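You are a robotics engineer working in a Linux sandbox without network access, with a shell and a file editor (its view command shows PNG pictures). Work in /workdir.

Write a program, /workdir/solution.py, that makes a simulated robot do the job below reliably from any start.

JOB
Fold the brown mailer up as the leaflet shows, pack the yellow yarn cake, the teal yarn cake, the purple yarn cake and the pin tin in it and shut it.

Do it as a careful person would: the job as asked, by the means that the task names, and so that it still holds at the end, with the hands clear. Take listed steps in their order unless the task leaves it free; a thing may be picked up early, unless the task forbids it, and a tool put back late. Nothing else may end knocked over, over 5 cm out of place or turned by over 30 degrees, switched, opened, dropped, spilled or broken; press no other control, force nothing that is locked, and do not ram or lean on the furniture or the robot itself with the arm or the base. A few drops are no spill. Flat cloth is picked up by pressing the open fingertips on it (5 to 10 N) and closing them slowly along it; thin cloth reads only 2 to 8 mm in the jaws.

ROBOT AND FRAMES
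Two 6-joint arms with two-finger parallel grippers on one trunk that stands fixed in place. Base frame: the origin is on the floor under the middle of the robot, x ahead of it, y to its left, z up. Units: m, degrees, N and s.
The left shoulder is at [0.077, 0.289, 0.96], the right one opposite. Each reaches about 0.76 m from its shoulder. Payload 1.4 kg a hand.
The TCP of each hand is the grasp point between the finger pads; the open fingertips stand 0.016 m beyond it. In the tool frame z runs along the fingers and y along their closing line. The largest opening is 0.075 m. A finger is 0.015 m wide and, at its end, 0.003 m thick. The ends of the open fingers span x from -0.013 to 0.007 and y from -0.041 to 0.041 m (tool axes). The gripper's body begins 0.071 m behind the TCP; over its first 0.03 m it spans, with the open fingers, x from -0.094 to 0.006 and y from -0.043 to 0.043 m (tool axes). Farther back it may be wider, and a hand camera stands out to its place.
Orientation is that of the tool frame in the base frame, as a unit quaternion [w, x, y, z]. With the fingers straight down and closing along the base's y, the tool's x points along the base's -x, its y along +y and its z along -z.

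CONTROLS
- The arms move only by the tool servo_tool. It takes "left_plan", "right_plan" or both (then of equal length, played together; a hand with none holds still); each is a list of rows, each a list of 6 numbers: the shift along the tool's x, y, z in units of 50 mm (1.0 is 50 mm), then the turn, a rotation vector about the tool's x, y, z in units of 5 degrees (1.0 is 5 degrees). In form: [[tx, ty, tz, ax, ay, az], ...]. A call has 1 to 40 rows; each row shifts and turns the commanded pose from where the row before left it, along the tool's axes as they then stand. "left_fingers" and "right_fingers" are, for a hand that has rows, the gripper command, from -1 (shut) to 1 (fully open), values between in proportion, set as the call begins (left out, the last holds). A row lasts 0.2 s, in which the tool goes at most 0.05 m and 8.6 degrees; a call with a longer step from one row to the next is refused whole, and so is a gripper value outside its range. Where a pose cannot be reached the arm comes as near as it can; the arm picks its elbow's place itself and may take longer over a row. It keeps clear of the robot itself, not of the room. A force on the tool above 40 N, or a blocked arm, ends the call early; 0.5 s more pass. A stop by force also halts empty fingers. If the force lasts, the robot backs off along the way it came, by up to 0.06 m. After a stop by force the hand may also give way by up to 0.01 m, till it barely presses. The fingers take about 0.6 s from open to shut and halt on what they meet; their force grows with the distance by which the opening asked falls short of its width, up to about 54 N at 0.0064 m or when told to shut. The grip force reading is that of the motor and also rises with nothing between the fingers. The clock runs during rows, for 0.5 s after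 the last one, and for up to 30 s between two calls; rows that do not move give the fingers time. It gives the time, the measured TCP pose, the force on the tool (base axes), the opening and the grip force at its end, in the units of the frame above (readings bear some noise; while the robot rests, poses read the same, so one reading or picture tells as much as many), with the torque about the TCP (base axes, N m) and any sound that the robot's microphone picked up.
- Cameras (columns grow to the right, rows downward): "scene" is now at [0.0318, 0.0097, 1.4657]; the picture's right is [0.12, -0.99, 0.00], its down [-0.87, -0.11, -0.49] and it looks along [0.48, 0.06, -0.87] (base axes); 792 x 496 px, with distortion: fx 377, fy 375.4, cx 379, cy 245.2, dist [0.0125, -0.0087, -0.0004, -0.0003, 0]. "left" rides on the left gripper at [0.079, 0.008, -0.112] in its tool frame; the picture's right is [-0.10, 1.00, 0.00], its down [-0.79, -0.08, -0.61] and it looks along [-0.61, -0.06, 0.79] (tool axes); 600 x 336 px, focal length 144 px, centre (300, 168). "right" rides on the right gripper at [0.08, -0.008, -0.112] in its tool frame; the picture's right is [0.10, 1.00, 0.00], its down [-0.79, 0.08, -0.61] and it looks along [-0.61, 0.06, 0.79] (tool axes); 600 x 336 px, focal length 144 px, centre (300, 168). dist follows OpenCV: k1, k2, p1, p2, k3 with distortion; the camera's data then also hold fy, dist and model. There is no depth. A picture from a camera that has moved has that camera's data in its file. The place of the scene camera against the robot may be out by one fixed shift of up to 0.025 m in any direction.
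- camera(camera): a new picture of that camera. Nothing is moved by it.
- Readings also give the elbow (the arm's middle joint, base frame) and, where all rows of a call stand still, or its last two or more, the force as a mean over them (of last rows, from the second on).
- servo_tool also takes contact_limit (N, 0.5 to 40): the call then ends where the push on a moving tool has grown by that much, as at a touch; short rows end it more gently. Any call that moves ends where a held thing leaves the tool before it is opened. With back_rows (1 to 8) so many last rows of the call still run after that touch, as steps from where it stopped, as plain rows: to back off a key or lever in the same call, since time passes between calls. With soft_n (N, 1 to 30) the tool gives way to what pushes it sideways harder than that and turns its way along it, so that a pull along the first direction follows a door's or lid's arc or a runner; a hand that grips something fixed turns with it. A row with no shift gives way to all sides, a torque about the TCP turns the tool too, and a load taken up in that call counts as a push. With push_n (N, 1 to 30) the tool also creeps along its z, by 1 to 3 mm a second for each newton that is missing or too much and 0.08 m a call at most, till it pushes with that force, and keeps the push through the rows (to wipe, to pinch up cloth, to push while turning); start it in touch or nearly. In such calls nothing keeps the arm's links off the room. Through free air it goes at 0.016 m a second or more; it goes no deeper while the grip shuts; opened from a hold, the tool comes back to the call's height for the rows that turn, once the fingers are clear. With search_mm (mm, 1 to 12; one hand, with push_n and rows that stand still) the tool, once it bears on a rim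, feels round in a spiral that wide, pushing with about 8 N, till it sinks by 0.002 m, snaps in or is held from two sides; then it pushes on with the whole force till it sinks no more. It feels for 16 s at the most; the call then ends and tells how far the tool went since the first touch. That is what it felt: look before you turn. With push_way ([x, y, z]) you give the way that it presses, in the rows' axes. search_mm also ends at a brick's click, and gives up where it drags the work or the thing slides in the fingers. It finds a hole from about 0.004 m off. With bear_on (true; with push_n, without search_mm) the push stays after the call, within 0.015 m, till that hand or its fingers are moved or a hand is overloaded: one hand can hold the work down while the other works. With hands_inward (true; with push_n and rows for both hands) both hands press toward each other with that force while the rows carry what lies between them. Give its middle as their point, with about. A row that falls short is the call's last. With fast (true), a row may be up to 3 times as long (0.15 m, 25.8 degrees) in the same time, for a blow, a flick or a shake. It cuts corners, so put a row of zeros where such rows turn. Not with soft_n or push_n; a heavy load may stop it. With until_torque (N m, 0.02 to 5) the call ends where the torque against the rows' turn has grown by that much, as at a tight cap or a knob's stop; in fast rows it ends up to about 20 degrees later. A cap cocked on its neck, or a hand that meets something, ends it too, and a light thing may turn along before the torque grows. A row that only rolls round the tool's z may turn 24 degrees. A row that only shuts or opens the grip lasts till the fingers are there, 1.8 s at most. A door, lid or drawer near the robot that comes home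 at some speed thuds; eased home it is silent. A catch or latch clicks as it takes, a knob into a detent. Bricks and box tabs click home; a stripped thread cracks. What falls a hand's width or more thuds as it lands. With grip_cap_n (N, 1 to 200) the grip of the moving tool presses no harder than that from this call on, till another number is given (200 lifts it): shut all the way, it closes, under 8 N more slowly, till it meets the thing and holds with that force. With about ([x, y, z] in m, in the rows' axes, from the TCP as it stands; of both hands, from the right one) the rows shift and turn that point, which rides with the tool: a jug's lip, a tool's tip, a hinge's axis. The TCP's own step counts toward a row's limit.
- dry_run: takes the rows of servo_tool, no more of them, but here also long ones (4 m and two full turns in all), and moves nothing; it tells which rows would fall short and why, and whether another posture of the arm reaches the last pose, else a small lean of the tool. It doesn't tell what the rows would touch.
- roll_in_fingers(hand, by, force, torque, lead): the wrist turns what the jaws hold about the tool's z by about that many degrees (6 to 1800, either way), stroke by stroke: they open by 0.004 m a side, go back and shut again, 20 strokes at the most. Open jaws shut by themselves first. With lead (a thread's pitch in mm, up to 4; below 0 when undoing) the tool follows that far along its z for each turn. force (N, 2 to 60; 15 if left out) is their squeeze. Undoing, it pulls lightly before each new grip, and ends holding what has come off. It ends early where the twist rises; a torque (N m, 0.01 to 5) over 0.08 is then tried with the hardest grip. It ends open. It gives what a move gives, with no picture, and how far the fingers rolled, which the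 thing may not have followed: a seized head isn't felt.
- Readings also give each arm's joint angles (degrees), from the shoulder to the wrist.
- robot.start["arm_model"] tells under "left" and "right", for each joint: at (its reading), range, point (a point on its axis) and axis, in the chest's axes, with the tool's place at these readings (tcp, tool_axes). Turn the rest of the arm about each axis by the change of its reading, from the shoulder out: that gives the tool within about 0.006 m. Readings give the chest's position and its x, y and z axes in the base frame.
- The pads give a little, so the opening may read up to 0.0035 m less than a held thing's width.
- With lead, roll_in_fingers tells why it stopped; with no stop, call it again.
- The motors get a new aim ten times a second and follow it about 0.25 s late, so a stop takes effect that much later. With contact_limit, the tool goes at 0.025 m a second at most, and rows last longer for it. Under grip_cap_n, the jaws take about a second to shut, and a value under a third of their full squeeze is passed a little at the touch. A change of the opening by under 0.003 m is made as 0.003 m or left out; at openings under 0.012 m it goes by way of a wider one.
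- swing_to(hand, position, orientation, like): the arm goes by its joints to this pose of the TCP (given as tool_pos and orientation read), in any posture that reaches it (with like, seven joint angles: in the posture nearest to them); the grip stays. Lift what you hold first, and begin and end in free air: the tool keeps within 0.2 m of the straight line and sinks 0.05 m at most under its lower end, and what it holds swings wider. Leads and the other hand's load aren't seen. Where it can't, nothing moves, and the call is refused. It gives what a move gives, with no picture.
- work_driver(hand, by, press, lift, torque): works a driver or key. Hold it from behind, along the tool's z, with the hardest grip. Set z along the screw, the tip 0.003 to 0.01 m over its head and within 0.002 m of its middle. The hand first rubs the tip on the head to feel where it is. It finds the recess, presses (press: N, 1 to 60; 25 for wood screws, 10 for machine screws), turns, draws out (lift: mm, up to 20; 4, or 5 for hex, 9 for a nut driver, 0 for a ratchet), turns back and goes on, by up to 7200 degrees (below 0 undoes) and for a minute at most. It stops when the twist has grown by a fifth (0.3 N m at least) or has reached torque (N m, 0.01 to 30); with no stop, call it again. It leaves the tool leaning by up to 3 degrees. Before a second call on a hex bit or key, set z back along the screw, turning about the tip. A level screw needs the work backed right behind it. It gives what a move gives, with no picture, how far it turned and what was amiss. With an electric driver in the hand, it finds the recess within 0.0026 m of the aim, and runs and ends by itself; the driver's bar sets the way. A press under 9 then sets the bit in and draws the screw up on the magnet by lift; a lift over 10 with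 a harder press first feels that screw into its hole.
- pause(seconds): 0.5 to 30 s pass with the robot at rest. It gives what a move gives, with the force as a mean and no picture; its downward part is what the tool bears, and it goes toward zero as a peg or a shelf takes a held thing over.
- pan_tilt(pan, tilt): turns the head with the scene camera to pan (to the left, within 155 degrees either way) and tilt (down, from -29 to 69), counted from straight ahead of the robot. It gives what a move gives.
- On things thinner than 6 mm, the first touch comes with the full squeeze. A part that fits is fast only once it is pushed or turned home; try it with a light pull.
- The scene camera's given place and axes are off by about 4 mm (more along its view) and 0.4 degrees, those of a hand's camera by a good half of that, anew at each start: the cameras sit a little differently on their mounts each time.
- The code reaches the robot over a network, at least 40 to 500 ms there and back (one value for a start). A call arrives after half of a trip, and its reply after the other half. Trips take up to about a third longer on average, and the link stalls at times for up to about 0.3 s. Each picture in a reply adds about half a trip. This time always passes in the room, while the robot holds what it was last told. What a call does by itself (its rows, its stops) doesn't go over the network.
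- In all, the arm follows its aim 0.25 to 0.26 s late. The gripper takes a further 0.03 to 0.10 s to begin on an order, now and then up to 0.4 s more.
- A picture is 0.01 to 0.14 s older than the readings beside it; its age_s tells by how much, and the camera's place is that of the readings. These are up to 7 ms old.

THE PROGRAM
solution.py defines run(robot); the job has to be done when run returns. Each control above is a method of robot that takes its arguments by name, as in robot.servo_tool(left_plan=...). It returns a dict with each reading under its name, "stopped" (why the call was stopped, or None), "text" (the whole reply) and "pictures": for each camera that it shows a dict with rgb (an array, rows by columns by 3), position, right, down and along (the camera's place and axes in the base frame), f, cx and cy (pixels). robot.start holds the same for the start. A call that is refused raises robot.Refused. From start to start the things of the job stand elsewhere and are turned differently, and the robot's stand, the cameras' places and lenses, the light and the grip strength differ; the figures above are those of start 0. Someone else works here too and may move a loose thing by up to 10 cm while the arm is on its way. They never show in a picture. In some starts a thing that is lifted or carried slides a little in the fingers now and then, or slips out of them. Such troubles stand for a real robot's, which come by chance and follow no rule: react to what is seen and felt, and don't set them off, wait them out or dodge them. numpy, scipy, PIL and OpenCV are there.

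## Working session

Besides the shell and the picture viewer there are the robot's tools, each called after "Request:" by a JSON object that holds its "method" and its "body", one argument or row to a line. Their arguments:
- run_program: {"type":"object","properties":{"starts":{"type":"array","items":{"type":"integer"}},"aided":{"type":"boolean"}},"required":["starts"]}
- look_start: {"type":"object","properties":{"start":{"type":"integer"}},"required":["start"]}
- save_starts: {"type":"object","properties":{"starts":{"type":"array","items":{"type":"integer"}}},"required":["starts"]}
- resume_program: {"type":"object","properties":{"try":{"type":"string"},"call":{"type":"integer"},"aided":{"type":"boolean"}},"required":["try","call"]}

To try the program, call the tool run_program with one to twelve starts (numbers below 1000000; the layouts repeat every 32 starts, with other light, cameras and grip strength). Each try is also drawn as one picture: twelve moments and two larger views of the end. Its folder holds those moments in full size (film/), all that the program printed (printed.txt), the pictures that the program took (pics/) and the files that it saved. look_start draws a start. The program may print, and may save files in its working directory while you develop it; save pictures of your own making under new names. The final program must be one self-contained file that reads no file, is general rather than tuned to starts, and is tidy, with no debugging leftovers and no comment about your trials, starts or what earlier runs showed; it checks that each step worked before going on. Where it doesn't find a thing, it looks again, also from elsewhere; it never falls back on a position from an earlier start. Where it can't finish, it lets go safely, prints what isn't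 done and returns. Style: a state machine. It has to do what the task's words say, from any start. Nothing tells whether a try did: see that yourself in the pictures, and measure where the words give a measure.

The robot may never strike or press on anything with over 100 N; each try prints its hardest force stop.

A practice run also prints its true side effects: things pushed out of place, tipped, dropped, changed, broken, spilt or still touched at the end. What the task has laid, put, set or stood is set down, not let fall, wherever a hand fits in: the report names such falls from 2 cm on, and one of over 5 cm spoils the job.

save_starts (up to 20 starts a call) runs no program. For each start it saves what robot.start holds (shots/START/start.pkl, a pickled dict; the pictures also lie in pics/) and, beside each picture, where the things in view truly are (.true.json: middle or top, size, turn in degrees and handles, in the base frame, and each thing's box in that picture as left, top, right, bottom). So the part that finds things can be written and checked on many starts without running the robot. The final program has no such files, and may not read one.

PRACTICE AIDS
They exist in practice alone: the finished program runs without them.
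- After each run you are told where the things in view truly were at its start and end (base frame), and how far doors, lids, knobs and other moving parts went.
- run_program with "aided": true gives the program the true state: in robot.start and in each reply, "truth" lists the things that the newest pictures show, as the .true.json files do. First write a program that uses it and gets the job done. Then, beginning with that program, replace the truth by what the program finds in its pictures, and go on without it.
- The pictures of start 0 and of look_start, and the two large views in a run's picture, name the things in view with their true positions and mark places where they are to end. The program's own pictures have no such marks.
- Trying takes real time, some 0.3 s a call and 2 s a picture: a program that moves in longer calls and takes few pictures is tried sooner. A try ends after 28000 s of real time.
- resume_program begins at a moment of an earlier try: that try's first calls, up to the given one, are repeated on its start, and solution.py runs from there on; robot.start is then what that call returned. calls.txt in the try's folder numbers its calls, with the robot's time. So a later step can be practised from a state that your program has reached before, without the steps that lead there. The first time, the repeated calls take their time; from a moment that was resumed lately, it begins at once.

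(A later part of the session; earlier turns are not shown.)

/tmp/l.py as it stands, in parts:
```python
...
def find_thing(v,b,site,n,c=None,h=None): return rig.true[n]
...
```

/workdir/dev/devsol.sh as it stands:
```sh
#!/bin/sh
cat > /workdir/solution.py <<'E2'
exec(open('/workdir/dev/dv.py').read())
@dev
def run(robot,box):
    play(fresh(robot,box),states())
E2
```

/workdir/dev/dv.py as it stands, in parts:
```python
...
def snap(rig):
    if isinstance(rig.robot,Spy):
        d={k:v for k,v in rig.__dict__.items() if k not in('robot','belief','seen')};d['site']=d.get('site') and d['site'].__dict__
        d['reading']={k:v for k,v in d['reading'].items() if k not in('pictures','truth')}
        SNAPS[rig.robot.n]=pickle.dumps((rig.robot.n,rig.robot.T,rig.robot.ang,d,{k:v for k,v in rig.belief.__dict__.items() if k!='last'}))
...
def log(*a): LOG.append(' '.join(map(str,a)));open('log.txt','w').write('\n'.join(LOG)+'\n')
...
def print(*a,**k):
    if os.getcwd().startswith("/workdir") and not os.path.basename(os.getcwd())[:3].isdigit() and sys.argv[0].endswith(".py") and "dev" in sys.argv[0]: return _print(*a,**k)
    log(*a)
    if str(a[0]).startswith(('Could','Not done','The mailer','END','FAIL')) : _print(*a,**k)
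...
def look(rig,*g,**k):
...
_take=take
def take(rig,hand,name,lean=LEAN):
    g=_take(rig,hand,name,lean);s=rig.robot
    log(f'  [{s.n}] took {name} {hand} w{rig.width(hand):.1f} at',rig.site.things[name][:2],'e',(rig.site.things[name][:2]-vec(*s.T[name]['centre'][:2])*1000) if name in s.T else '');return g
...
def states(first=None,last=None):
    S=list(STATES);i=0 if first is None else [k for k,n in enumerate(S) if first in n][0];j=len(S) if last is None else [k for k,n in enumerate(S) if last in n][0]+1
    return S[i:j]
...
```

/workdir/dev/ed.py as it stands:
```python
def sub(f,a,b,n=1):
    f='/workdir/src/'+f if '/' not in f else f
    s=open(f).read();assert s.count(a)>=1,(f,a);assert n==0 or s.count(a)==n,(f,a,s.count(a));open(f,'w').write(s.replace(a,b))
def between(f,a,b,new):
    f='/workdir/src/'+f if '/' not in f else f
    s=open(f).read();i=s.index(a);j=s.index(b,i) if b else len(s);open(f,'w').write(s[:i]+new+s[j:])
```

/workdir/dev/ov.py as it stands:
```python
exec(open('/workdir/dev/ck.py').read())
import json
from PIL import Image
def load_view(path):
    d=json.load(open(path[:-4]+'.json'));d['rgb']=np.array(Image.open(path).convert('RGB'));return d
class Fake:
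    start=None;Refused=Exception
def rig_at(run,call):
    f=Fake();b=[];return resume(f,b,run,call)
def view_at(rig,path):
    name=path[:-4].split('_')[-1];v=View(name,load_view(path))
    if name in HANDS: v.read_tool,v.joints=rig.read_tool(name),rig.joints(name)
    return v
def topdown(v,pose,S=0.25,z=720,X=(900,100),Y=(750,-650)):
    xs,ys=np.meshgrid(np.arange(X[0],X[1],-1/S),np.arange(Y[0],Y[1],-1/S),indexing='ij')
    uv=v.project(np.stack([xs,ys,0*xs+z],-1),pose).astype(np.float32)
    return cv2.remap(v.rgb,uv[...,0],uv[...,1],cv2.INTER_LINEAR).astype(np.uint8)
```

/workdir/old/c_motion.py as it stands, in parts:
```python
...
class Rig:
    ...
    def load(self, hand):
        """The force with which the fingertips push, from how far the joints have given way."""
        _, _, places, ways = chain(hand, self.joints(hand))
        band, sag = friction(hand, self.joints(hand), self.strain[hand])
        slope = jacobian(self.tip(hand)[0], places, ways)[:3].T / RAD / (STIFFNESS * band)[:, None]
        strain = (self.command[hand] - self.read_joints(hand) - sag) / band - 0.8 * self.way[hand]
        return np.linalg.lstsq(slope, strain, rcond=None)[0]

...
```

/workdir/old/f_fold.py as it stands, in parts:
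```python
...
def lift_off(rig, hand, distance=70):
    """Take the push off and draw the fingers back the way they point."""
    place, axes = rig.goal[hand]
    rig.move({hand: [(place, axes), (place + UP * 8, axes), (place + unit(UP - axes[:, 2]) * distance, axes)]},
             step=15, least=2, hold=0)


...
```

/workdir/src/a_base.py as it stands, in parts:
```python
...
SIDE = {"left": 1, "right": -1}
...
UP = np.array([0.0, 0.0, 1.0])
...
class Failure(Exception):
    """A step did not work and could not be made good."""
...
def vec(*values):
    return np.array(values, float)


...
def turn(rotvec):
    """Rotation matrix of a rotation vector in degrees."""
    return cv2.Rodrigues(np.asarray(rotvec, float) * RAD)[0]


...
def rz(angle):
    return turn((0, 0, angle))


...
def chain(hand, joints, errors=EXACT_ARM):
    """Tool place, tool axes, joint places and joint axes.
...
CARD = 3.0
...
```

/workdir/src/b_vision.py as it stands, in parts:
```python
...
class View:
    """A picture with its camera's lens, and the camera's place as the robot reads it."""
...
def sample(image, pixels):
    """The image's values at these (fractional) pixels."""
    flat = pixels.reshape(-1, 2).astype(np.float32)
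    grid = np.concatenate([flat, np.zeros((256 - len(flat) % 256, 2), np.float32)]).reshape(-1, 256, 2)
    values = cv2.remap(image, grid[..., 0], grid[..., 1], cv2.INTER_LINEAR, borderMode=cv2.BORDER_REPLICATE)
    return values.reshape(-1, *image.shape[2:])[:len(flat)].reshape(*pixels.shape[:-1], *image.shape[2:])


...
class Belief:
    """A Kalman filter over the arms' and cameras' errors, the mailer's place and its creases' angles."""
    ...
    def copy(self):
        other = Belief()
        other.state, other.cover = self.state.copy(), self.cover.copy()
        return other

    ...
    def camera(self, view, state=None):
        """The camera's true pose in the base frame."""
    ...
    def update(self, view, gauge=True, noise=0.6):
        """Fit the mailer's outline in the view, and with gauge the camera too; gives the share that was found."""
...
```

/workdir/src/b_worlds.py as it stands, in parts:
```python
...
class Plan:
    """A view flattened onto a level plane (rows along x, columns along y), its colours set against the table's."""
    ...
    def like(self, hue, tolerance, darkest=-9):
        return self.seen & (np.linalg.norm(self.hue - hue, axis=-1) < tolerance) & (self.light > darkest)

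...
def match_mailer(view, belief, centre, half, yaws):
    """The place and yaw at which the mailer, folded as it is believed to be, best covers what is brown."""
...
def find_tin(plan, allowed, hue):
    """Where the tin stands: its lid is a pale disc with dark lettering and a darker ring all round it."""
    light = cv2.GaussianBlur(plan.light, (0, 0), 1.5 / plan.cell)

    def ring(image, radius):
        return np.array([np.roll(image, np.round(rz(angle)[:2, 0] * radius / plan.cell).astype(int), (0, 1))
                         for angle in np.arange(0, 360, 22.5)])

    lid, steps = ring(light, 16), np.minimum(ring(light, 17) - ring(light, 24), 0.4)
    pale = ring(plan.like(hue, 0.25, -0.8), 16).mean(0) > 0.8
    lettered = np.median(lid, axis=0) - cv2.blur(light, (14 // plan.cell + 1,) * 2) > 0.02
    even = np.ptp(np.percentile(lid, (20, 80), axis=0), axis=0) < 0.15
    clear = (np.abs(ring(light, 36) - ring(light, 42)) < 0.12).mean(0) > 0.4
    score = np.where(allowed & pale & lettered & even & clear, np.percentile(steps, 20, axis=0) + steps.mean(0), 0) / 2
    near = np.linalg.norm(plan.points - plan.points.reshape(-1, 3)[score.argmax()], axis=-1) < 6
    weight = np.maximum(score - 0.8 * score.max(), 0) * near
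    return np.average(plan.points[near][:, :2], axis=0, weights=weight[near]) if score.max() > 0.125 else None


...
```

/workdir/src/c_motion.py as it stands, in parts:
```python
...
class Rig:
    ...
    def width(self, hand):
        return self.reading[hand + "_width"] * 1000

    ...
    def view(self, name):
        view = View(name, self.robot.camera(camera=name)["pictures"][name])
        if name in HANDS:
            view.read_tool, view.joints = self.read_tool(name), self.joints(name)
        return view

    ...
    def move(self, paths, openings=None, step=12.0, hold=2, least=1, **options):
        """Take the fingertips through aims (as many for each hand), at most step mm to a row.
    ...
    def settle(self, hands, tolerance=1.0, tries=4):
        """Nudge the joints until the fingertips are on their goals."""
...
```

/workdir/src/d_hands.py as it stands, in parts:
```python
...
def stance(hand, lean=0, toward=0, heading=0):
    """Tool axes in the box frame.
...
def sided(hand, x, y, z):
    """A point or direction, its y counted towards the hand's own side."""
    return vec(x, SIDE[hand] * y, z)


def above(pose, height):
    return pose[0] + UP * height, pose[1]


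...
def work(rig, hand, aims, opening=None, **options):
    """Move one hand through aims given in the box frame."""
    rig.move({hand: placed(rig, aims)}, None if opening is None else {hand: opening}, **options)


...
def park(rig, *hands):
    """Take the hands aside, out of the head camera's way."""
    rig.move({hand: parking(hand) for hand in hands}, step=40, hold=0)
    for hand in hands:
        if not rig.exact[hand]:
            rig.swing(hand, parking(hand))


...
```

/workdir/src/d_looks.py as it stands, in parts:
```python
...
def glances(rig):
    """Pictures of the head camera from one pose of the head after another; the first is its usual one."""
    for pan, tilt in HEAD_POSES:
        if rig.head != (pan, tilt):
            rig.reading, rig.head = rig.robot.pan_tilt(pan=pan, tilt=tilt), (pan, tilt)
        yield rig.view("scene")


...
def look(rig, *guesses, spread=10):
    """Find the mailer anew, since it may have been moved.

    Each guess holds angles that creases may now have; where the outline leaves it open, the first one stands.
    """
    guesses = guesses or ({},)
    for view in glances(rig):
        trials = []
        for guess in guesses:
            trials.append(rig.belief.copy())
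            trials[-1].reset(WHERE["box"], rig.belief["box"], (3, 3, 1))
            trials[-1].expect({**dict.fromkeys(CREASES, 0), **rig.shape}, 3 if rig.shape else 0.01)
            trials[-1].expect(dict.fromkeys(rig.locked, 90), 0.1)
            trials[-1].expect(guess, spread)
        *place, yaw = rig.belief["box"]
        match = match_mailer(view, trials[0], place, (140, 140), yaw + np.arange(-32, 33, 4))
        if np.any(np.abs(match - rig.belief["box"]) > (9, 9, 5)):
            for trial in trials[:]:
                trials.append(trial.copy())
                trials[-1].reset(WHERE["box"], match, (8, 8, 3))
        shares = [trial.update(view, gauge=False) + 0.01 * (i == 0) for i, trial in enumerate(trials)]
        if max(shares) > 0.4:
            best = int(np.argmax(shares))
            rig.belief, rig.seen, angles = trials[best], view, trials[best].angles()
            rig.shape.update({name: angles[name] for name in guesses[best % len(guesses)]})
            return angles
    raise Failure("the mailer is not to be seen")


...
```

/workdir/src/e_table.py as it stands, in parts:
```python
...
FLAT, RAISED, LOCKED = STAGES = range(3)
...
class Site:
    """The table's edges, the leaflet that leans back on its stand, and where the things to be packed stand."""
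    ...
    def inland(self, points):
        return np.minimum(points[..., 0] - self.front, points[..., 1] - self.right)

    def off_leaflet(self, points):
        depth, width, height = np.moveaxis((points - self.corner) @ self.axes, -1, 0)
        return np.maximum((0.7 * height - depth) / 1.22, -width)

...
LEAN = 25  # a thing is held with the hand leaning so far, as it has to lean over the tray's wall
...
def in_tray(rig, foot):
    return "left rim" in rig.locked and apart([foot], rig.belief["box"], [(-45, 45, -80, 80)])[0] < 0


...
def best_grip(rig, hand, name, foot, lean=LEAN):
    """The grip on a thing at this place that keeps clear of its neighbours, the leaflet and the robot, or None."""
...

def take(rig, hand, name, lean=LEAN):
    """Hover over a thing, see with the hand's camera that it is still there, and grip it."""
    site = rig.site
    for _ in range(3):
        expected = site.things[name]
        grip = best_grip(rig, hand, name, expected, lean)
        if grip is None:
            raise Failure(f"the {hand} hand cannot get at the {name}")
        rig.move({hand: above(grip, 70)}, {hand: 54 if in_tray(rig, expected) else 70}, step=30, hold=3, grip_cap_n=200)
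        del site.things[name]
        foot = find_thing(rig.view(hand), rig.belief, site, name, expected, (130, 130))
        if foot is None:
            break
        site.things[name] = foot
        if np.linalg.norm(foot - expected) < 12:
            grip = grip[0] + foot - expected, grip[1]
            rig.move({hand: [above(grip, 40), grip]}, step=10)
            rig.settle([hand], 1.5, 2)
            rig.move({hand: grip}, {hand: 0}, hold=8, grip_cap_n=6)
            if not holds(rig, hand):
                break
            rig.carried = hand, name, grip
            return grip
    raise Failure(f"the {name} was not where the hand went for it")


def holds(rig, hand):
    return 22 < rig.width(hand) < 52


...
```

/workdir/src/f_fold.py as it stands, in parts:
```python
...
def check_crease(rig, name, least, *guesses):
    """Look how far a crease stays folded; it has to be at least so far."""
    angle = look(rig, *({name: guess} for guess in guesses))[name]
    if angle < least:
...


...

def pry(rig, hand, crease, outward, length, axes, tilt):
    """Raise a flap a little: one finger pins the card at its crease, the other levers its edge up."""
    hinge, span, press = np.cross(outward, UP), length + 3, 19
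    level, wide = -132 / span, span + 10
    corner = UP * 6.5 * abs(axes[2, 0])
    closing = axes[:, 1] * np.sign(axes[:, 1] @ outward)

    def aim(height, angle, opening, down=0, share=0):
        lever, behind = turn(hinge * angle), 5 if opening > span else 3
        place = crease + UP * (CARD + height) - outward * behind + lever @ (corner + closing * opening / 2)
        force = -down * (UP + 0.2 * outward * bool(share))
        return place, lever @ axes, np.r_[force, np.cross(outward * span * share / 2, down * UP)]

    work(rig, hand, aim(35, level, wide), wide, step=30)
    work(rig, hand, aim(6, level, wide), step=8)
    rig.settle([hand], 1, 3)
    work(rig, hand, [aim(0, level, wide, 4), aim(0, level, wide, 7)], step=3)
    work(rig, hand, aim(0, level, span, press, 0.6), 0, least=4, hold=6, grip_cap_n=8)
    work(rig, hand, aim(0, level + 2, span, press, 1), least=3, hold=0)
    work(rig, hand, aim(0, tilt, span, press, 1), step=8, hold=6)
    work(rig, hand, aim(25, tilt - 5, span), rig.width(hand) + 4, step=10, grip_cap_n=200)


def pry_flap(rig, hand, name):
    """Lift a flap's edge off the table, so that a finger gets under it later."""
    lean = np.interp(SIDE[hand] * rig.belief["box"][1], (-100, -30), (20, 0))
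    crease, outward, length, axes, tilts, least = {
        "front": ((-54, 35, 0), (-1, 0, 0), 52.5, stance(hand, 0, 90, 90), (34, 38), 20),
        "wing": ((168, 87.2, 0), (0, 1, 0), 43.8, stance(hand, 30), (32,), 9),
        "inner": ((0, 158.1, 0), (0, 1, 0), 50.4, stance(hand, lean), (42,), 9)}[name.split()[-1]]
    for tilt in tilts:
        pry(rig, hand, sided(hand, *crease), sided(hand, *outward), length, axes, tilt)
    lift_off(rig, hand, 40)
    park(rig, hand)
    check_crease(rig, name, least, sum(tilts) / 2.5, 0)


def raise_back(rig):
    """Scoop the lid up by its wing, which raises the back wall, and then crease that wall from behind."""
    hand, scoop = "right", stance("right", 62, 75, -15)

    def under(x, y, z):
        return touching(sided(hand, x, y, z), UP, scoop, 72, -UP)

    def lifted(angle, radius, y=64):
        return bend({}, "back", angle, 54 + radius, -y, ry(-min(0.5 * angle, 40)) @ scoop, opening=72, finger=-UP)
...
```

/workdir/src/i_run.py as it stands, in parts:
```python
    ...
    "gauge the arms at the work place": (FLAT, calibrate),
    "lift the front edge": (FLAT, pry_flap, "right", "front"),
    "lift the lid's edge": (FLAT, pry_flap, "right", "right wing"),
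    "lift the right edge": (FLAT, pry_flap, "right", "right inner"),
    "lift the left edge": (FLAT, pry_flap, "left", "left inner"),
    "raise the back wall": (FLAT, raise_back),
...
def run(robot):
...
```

```bash
cd /workdir; cat > dev/tinset.py <<'EOF'
exec(open('/workdir/dev/ov.py').read())
out=[]
for d in sorted(glob.glob('runs/*/states.pkl')):
    d=os.path.dirname(d);run=os.path.basename(d)
    if int(run[:3])<88: continue
    S=pickle.load(open(d+'/states.pkl','rb'))
    calls=[int(l.split()[0]) for l in open(d+'/calls.txt') if l.split()[-1]=='camera']
    pics=sorted([p for p in glob.glob(d+'/pics/*.png') if not os.path.basename(p).startswith('000')],key=lambda p:int(os.path.basename(p).split('_')[0]))
    nscene=0
    for c,p in zip(calls[::-1],pics[::-1]):
        if c-1 not in S: continue
        nxt=[k for k in S if k>=c]
        if not nxt: continue
        n,T,ang,dd,b=pickle.loads(S[c-1]);T2=pickle.loads(S[min(nxt)])[1]
        if not dd.get('site') or 'pin tin' not in T2: continue
        name=p[:-4].split('_')[-1]
        takes=name!='scene' and 'pin tin' not in dd['site']['things'] and 'pin tin' not in dd['site']['packed'] and len(dd['site']['things'])>0
        if name=='scene':
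            if not dd['site']['things'] or dd.get('shape',{}).get('tuck',0)>10: continue
            nscene+=1
            if nscene%5!=1: continue
        elif not takes: continue
        try: rig=rig_at(run,c-1)
        except Exception as e: continue
        v=view_at(rig,p);true=vec(*T2['pin tin']['centre'])*1000
        off=rig.belief['box'][:2]-vec(*T2['brown mailer']['centre'][:2])*1000
        if np.linalg.norm(off)>25: continue
        out.append((p,{k:x for k,x in v.__dict__.items() if k!='rgb'},rig.belief.state,rig.site.__dict__,true[:2]+off))
print(len(out),sum('scene' not in o[0] for o in out))
pickle.dump(out,open('dev/tinset.pkl','wb'))
EOF
time python3 dev/tinset.py 2>&1 | tail -3
cat > dev/tintest.py <<'EOF'
exec(open('/workdir/dev/ov.py').read())
D=pickle.load(open('dev/tinset.pkl','rb'))
def cases():
    for p,vd,st,sd,true in D:
        v=View.__new__(View);v.__dict__.update(vd);v.rgb=np.array(Image.open(p).convert('RGB'),np.float32)
        b=Belief();b.state=st;s=Site.__new__(Site);s.__dict__.update(sd);yield p,v,b,s,true
    for n in ('045','056','065','075'):
        p=f'runs/111_start100/pics/{n}_left.png';v=View('scene',load_view(p));b=Belief();s=Site(720,(274,-446),(vec(609,114,720),0));yield p,v,b,s,vec(526,126)
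if __name__=='__main__':
    tiles=[]
    for p,v,b,s,true in cases():
        if 'scene' in p and len(sys.argv)<2: continue
        f=find_thing(v,b,s,'pin tin',true,(130,130));e=None if f is None else f[:2]-true
        if e is None or np.linalg.norm(e)>4: print(p,e)
        if 'scene' not in p or e is None or np.linalg.norm(e)>4:
            pl=Plan(v,b.camera(v),740,true,(50,50),1);im=sample(v.rgb,pl.pixels).clip(0,255).astype(np.uint8).copy()
            if f is not None: cv2.circle(im,tuple(np.round((f[:2]-true+50)[::-1]).astype(int)),2,(255,0,0),-1)
            tiles.append(im)
    tiles+=[tiles[0]*0]*(-len(tiles)%12)
    Image.fromarray(np.vstack([np.hstack(tiles[i:i+12]) for i in range(0,len(tiles),12)])).save('dev/m.png')
EOF
time python3 dev/tintest.py all
```

```text
   ![0] None ['hardest press of base, trunk or arm so far: 32 N']
70 7
runs/092_start12/pics/523_scene.png [-6.8 -2.2]
runs/092_start12/pics/473_scene.png [  5.4 -10.4]
runs/092_start12/pics/342_scene.png None
runs/092_start12/pics/126_scene.png [-8.7 -1.4]
runs/094_start12/pics/323_scene.png [-1.2 -4.3]
runs/095_start12/pics/550_scene.png [ 10.2 -22.2]
runs/096_start12/pics/541_scene.png [-5.6 -1.2]
runs/103_start65/pics/368_scene.png [-9.3  6.8]
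runs/103_start65/pics/143_scene.png [-4.2 -0.5]
runs/103_start66/pics/193_scene.png [12.4 -3.6]
runs/103_start70/pics/449_scene.png [ 4.8 -0.7]
runs/103_start70/pics/367_scene.png [ 6.4 -2. ]
runs/103_start70/pics/280_scene.png [ 5.3 -9.7]
runs/103_start70/pics/207_scene.png [ 4.2 -0.8]
runs/103_start70/pics/099_scene.png [ 0.6 -8.2]
runs/105_start65/pics/150_scene.png [-6.  -1.6]
runs/106_start65/pics/201_scene.png [ 9.5 -1.7]
runs/108_start65/pics/203_scene.png [ 0.3 -7.5]
runs/111_start100/pics/045_left.png [ 11.5 -16.3]
runs/111_start100/pics/056_left.png [ 11.7 -16.6]
runs/111_start100/pics/065_left.png [ 11.4 -16. ]
runs/111_start100/pics/075_left.png [ 10.8 -16. ]
real	0m5.278s
user	0m3.356s
sys	0m0.692s

real	0m7.677s
user	0m7.352s
sys	0m0.364s
```

View /workdir/dev/m.png

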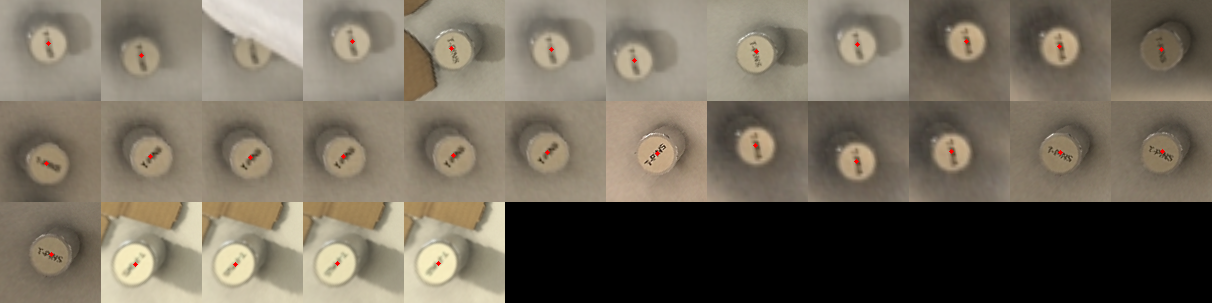

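```bash
cd /workdir; sed -n '33,65p' runs/111_start100/calls.txt | awk '{printf "%s:%s:%s ", $1,$2,substr($4,1,3)}'; cat > dev/t14.py <<'EOF'
exec(open('/workdir/dev/ov.py').read())
p='runs/111_start100/pics/045_left.png';v=View('scene',load_view(p));b=Belief()
for dz in (-8,-4,0,4,8,12):
    plan=Plan(v,b.camera(v),740+dz,(526,126),(130,130),1)
    light = cv2.GaussianBlur(plan.light, (0, 0), 1.5 / plan.cell)
    def ring(image, radius):
        return np.array([np.roll(image, np.round(rz(angle)[:2, 0] * radius / plan.cell).astype(int), (0, 1)) for angle in np.arange(0, 360, 22.5)])
    lid, steps = ring(light, 16), np.minimum(ring(light, 17) - ring(light, 24), 0.4)
    pale = ring(plan.like((.03,.08), 0.25, -0.8), 16).mean(0)
    lettered = np.median(lid, axis=0) - cv2.blur(light, (14 // plan.cell + 1,) * 2)
    even = np.ptp(np.percentile(lid, (20, 80), axis=0), axis=0)
    clear = (np.abs(ring(light, 36) - ring(light, 42)) < 0.12).mean(0)
    score=(np.percentile(steps, 20, axis=0) + steps.mean(0))/2
    sc=np.where(np.linalg.norm(plan.points[...,:2]-(537,110),axis=-1)<10,score,-1);i=np.unravel_index(sc.argmax(),sc.shape)
    print(dz,plan.points[i],'%.3f pale %.2f lettered %.3f even %.3f clear %.2f'%(score[i],pale[i],lettered[i],even[i],clear[i]),find_tin(plan,plan.seen,(.03,.08)))
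EOF
python3 dev/t14.py
```

```text
33:56.8:cam 34:57.3:cam 35:57.7:cam 36:62.7:ser 37:62.9:cam 38:64.5:ser 39:66.0:ser 40:68.7:ser 41:71.6:ser 42:71.8:cam 43:72.2:cam 44:77.3:ser 45:77.5:cam 46:79.1:ser 47:80.6:ser 48:83.1:ser 49:86.0:ser 50:86.2:cam 51:86.6:cam 52:91.5:ser 53:91.7:cam 54:93.3:ser 55:94.8:ser 56:97.3:ser 57:100.2:ser 58:100.4:cam 59:100.9:cam 60:105.8:ser 61:105.9:cam 62:107.6:ser 63:109.1:ser 64:111.6:ser 65:114.5:ser -8 [543. 104. 732.] 0.220 pale 1.00 lettered 0.109 even 0.023 clear 0.69 [543.4 103.1]
-4 [540. 106. 736.] 0.207 pale 1.00 lettered 0.108 even 0.012 clear 0.69 [540.4 106.5]
0 [537. 109. 740.] 0.187 pale 1.00 lettered 0.100 even 0.020 clear 0.69 [537.5 109.7]
4 [535. 113. 744.] 0.164 pale 1.00 lettered 0.087 even 0.092 clear 0.75 [534.6 112.6]
8 [532. 116. 748.] 0.145 pale 1.00 lettered 0.068 even 0.089 clear 0.62 [531.8 115.6]
12 [528. 113. 752.] 0.070 pale 1.00 lettered 0.025 even 0.168 clear 0.69 None
```

```bash
cd /workdir; cat > dev/t15.py <<'EOF'
exec(open('/workdir/dev/tintest.py').read().split("if __name__")[0])
def scores(plan,allowed,mode):
    light = cv2.GaussianBlur(plan.light, (0, 0), (1.5 if mode==0 else 1.0) / plan.cell)
    def ring(image, radius):
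        return np.array([np.roll(image, np.round(rz(angle)[:2, 0] * radius / plan.cell).astype(int), (0, 1)) for angle in np.arange(0, 360, 22.5)])
    lid=ring(light,16)
    if mode==0: steps=np.minimum(ring(light, 17) - ring(light, 24), 0.4)
    else: steps=np.minimum(lid-np.min([ring(light,r) for r in (20,22,24)],0),0.4)
    pale = ring(plan.like((.03,.08), 0.25, -0.8), 16).mean(0) > 0.8
    lettered = np.median(lid, axis=0) - cv2.blur(light, (14 // plan.cell + 1,) * 2) > 0.02
    even = np.ptp(np.percentile(lid, (20, 80), axis=0), axis=0) < 0.15
    clear = (np.abs(ring(light, 36) - ring(light, 42)) < 0.12).mean(0) > 0.4
    return np.where(allowed & pale & lettered & even & clear, np.percentile(steps, 20, axis=0) + steps.mean(0), 0) / 2
def shots():
    for k in range(32):
        for cam in ('scene',):
            p=f'shots/{k}/pics/000_{cam}.png'
            if not os.path.exists(p): p=glob.glob(f'shots/{k}/**/*{cam}.png',recursive=True)[0]
            T=json.load(open(p[:-4]+'.true.json'));T=T['things'] if isinstance(T,dict) else T
            t=[x for x in T if x['name']=='pin tin']
            L=pickle.load(open('dev/layouts.pkl','rb'))
            if t: yield p,View('scene',load_view(p)),Belief(),None,vec(*t[0]['centre'][:2])*1000
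res=[]
for p,v,b,s,true in itertools.chain(cases(),shots()):
    for dz in ((0,) if 'scene' in p else (0,8) if '111' in p else (0,)):
        plan=Plan(v,b.camera(v),740+dz,true,(130,130),1)
        allowed=plan.seen if s is None else (s.inland(plan.points) > -15) & (s.off_leaflet(plan.points) > -5)
        near=np.linalg.norm(plan.points[...,:2]-true,axis=-1)<45
        r=[]
        for m in (0,1):
            sc=scores(plan,allowed,m);r+=[sc[near].max(),sc[~near].max()]
        res.append((r,p,dz))
np.set_printoptions(precision=3)
for r,p,dz in sorted(res,key=lambda x:x[0][2])[:14]: print(np.array(r),p,dz)
print()
for r,p,dz in sorted(res,key=lambda x:-x[0][3])[:6]: print(np.array(r),p,dz)
EOF
time python3 dev/t15.py
```

```text
[0.    0.062 0.    0.107] shots/0/pics/000_scene.png 0
[0.    0.061 0.    0.068] shots/4/pics/000_scene.png 0
[0.    0.095 0.    0.114] shots/19/pics/000_scene.png 0
[0.    0.071 0.    0.088] shots/28/pics/000_scene.png 0
[0.002 0.093 0.012 0.098] runs/092_start12/pics/342_scene.png 0
[0.033 0.053 0.042 0.079] shots/27/pics/000_scene.png 0
[0.05  0.069 0.058 0.072] shots/3/pics/000_scene.png 0
[0.169 0.038 0.165 0.058] runs/103_start65/pics/060_left.png 0
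[0.148 0.057 0.189 0.095] runs/103_start70/pics/045_left.png 0
[0.162 0.111 0.21  0.117] runs/095_start12/pics/495_scene.png 0
[0.158 0.132 0.216 0.151] runs/092_start12/pics/386_scene.png 0
[0.16  0.036 0.217 0.101] runs/096_start12/pics/603_left.png 0
[0.164 0.114 0.217 0.121] runs/092_start12/pics/433_scene.png 0
[0.165 0.113 0.218 0.111] runs/095_start12/pics/450_scene.png 0

[0.2   0.124 0.276 0.175] runs/094_start12/pics/323_scene.png 0
[0.188 0.133 0.277 0.156] runs/093_start12/pics/270_scene.png 0
[0.158 0.132 0.216 0.151] runs/092_start12/pics/386_scene.png 0
[0.202 0.117 0.273 0.132] runs/094_start12/pics/231_scene.png 0
[0.202 0.124 0.278 0.13 ] runs/094_start12/pics/274_scene.png 0
[0.194 0.113 0.278 0.13 ] runs/092_start12/pics/575_scene.png 0
real	0m17.547s
user	0m16.991s
sys	0m0.407s
```

```bash
cd /workdir; python3 - <<'EOF'
exec(open('/workdir/dev/ed.py').read())
sub('src/b_worlds.py','''    light = cv2.GaussianBlur(plan.light, (0, 0), 1.5 / plan.cell)''','''    light = cv2.GaussianBlur(plan.light, (0, 0), 1 / plan.cell)''')
sub('src/b_worlds.py','''    lid, steps = ring(light, 16), np.minimum(ring(light, 17) - ring(light, 24), 0.4)
''','''    lid = ring(light, 16)
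    steps = np.minimum(lid - np.min([ring(light, radius) for radius in (20, 22, 24)], axis=0), 0.4)
''')
sub('src/b_worlds.py','score.max() > 0.125','score.max() > 0.135')
between('src/e_table.py','def take(rig','def holds','''def take(rig, hand, name, lean=LEAN):
    """Hover over a thing, see with the hand's camera that it is still there, and grip it."""
    site = rig.site
    expected = site.things.pop(name)
    for height in (70, 55, 85, 70):
        grip = best_grip(rig, hand, name, expected, lean)
        if grip is None:
            raise Failure(f"the {hand} hand cannot get at the {name}")
        rig.move({hand: above(grip, height)}, {hand: 54 if in_tray(rig, expected) else 70}, step=30, hold=3, grip_cap_n=200)
        foot = find_thing(rig.view(hand), rig.belief, site, name, expected, (130, 130))
        if foot is not None and np.linalg.norm(foot - expected) < 12:
            break
        expected = expected if foot is None else foot
    else:
        raise Failure(f"the {name} was not where the hand went for it")
    grip = grip[0] + foot - expected, grip[1]
    rig.move({hand: [above(grip, 40), grip]}, step=10)
    rig.settle([hand], 1.5, 2)
    rig.move({hand: grip}, {hand: 0}, hold=8, grip_cap_n=6)
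    if not holds(rig, hand):
        raise Failure(f"the fingers did not get hold of the {name}")
    site.things[name], rig.carried = foot, (hand, name, grip)
    return grip


''')
between('src/f_fold.py','def pry(rig','def raise_back','''def pry(rig, hand, crease, outward, length, axes, tilt):
    """Raise a flap a little: one finger pins the card at its crease, the other levers its edge up.

    Tells whether the edge stayed in the fingers to the end.
    """
    hinge, span, press = np.cross(outward, UP), length + 3, 19
    level, wide = -132 / span, span + 10
    corner = UP * 6.5 * abs(axes[2, 0])
    closing = axes[:, 1] * np.sign(axes[:, 1] @ outward)

    def aim(height, angle, opening, down=0, share=0):
        lever, behind = turn(hinge * angle), 5 if opening > span else 3
        place = crease + UP * (CARD + height) - outward * behind + lever @ (corner + closing * opening / 2)
        force = -down * (UP + 0.2 * outward * bool(share))
        return place, lever @ axes, np.r_[force, np.cross(outward * span * share / 2, down * UP)]

    work(rig, hand, aim(35, level, wide), wide, step=30)
    work(rig, hand, aim(6, level, wide), step=8)
    rig.settle([hand], 1, 3)
    work(rig, hand, [aim(0, level, wide, 4), aim(0, level, wide, 7)], step=3)
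    work(rig, hand, aim(0, level, span, press, 0.6), 0, least=4, hold=6, grip_cap_n=8)
    work(rig, hand, aim(0, level + 2, span, press, 1), least=3, hold=0)
    work(rig, hand, aim(0, tilt, span, press, 1), step=8, hold=15)
    held = rig.width(hand) > length - 14
    work(rig, hand, aim(3, tilt, span), wide, least=4, grip_cap_n=200)
    lift_off(rig, hand)
    park(rig, hand)
    return held


def pry_flap(rig, hand, name, rest):
    """Lift a flap's edge off the table till it rests at about this angle, so that a finger gets under it later."""
    lean = np.interp(SIDE[hand] * rig.belief["box"][1], (-100, -30), (20, 0))
    crease, outward, length, axes, tilt = {
        "front": ((-54, 35, 0), (-1, 0, 0), 52.5, stance(hand, 0, 90, 90), 36),
        "wing": ((168, 87.2, 0), (0, 1, 0), 43.8, stance(hand, 30), 32),
        "inner": ((0, 158.1, 0), (0, 1, 0), 50.4, stance(hand, lean), 42)}[name.split()[-1]]
    if rig.shape.get(name, 0) > rest - 5:
        return
    if pry(rig, hand, sided(hand, *crease), sided(hand, *outward), length, axes, tilt):
        look(rig, {name: rest}, spread=2.5)
    else:
        check_crease(rig, name, rest - 5, 5, 25, 55)


''')
sub('src/i_run.py','''    "lift the front edge": (FLAT, pry_flap, "right", "front"),
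    "lift the lid's edge": (FLAT, pry_flap, "right", "right wing"),
    "lift the right edge": (FLAT, pry_flap, "right", "right inner"),
    "lift the left edge": (FLAT, pry_flap, "left", "left inner"),''','''    "lift the front edge": (FLAT, pry_flap, "right", "front", 16),
    "lift the front edge higher": (FLAT, pry_flap, "right", "front", 27),
    "lift the lid's edge": (FLAT, pry_flap, "right", "right wing", 15),
    "lift the right edge": (FLAT, pry_flap, "right", "right inner", 19),
    "lift the left edge": (FLAT, pry_flap, "left", "left inner", 19),''')
sub('src/d_looks.py','''    for view in glances(rig):
        trials = []''','''    for count, view in enumerate(glances(rig)):
        trials = []''')
sub('src/d_looks.py','''        match = match_mailer(view, trials[0], place, (140, 140), yaw + np.arange(-32, 33, 4))''','''        reach, turned = (300, 88) if count else (140, 32)
        match = match_mailer(view, trials[0], place, (reach, reach), yaw + np.arange(-turned, turned + 1, 4))''')
s=open('dev/dv.py').read()
s+='''
_pry=pry
def pry(rig,hand,*a):
    ws=[];_w=rig.width
    def w(h):
        x=_w(h);ws.append(round(x,1));return x
    rig.width=w
    try: h=_pry(rig,hand,*a)
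    finally: del rig.width
    log('   pry held',h,ws);return h
'''
s=s.replace("if k not in('robot','belief','seen')}","if k not in('robot','belief','seen','width')}")
open('dev/dv.py','w').write(s)
EOF
python3 dev/tintest.py | tail -8; dev/devsol.sh
```

```text
runs/111_start100/pics/045_left.png [ 11.7 -17.3]
runs/111_start100/pics/056_left.png [ 11.9 -17.4]
runs/111_start100/pics/065_left.png [ 11.6 -16.8]
runs/111_start100/pics/075_left.png [ 11.1 -16.9]
```

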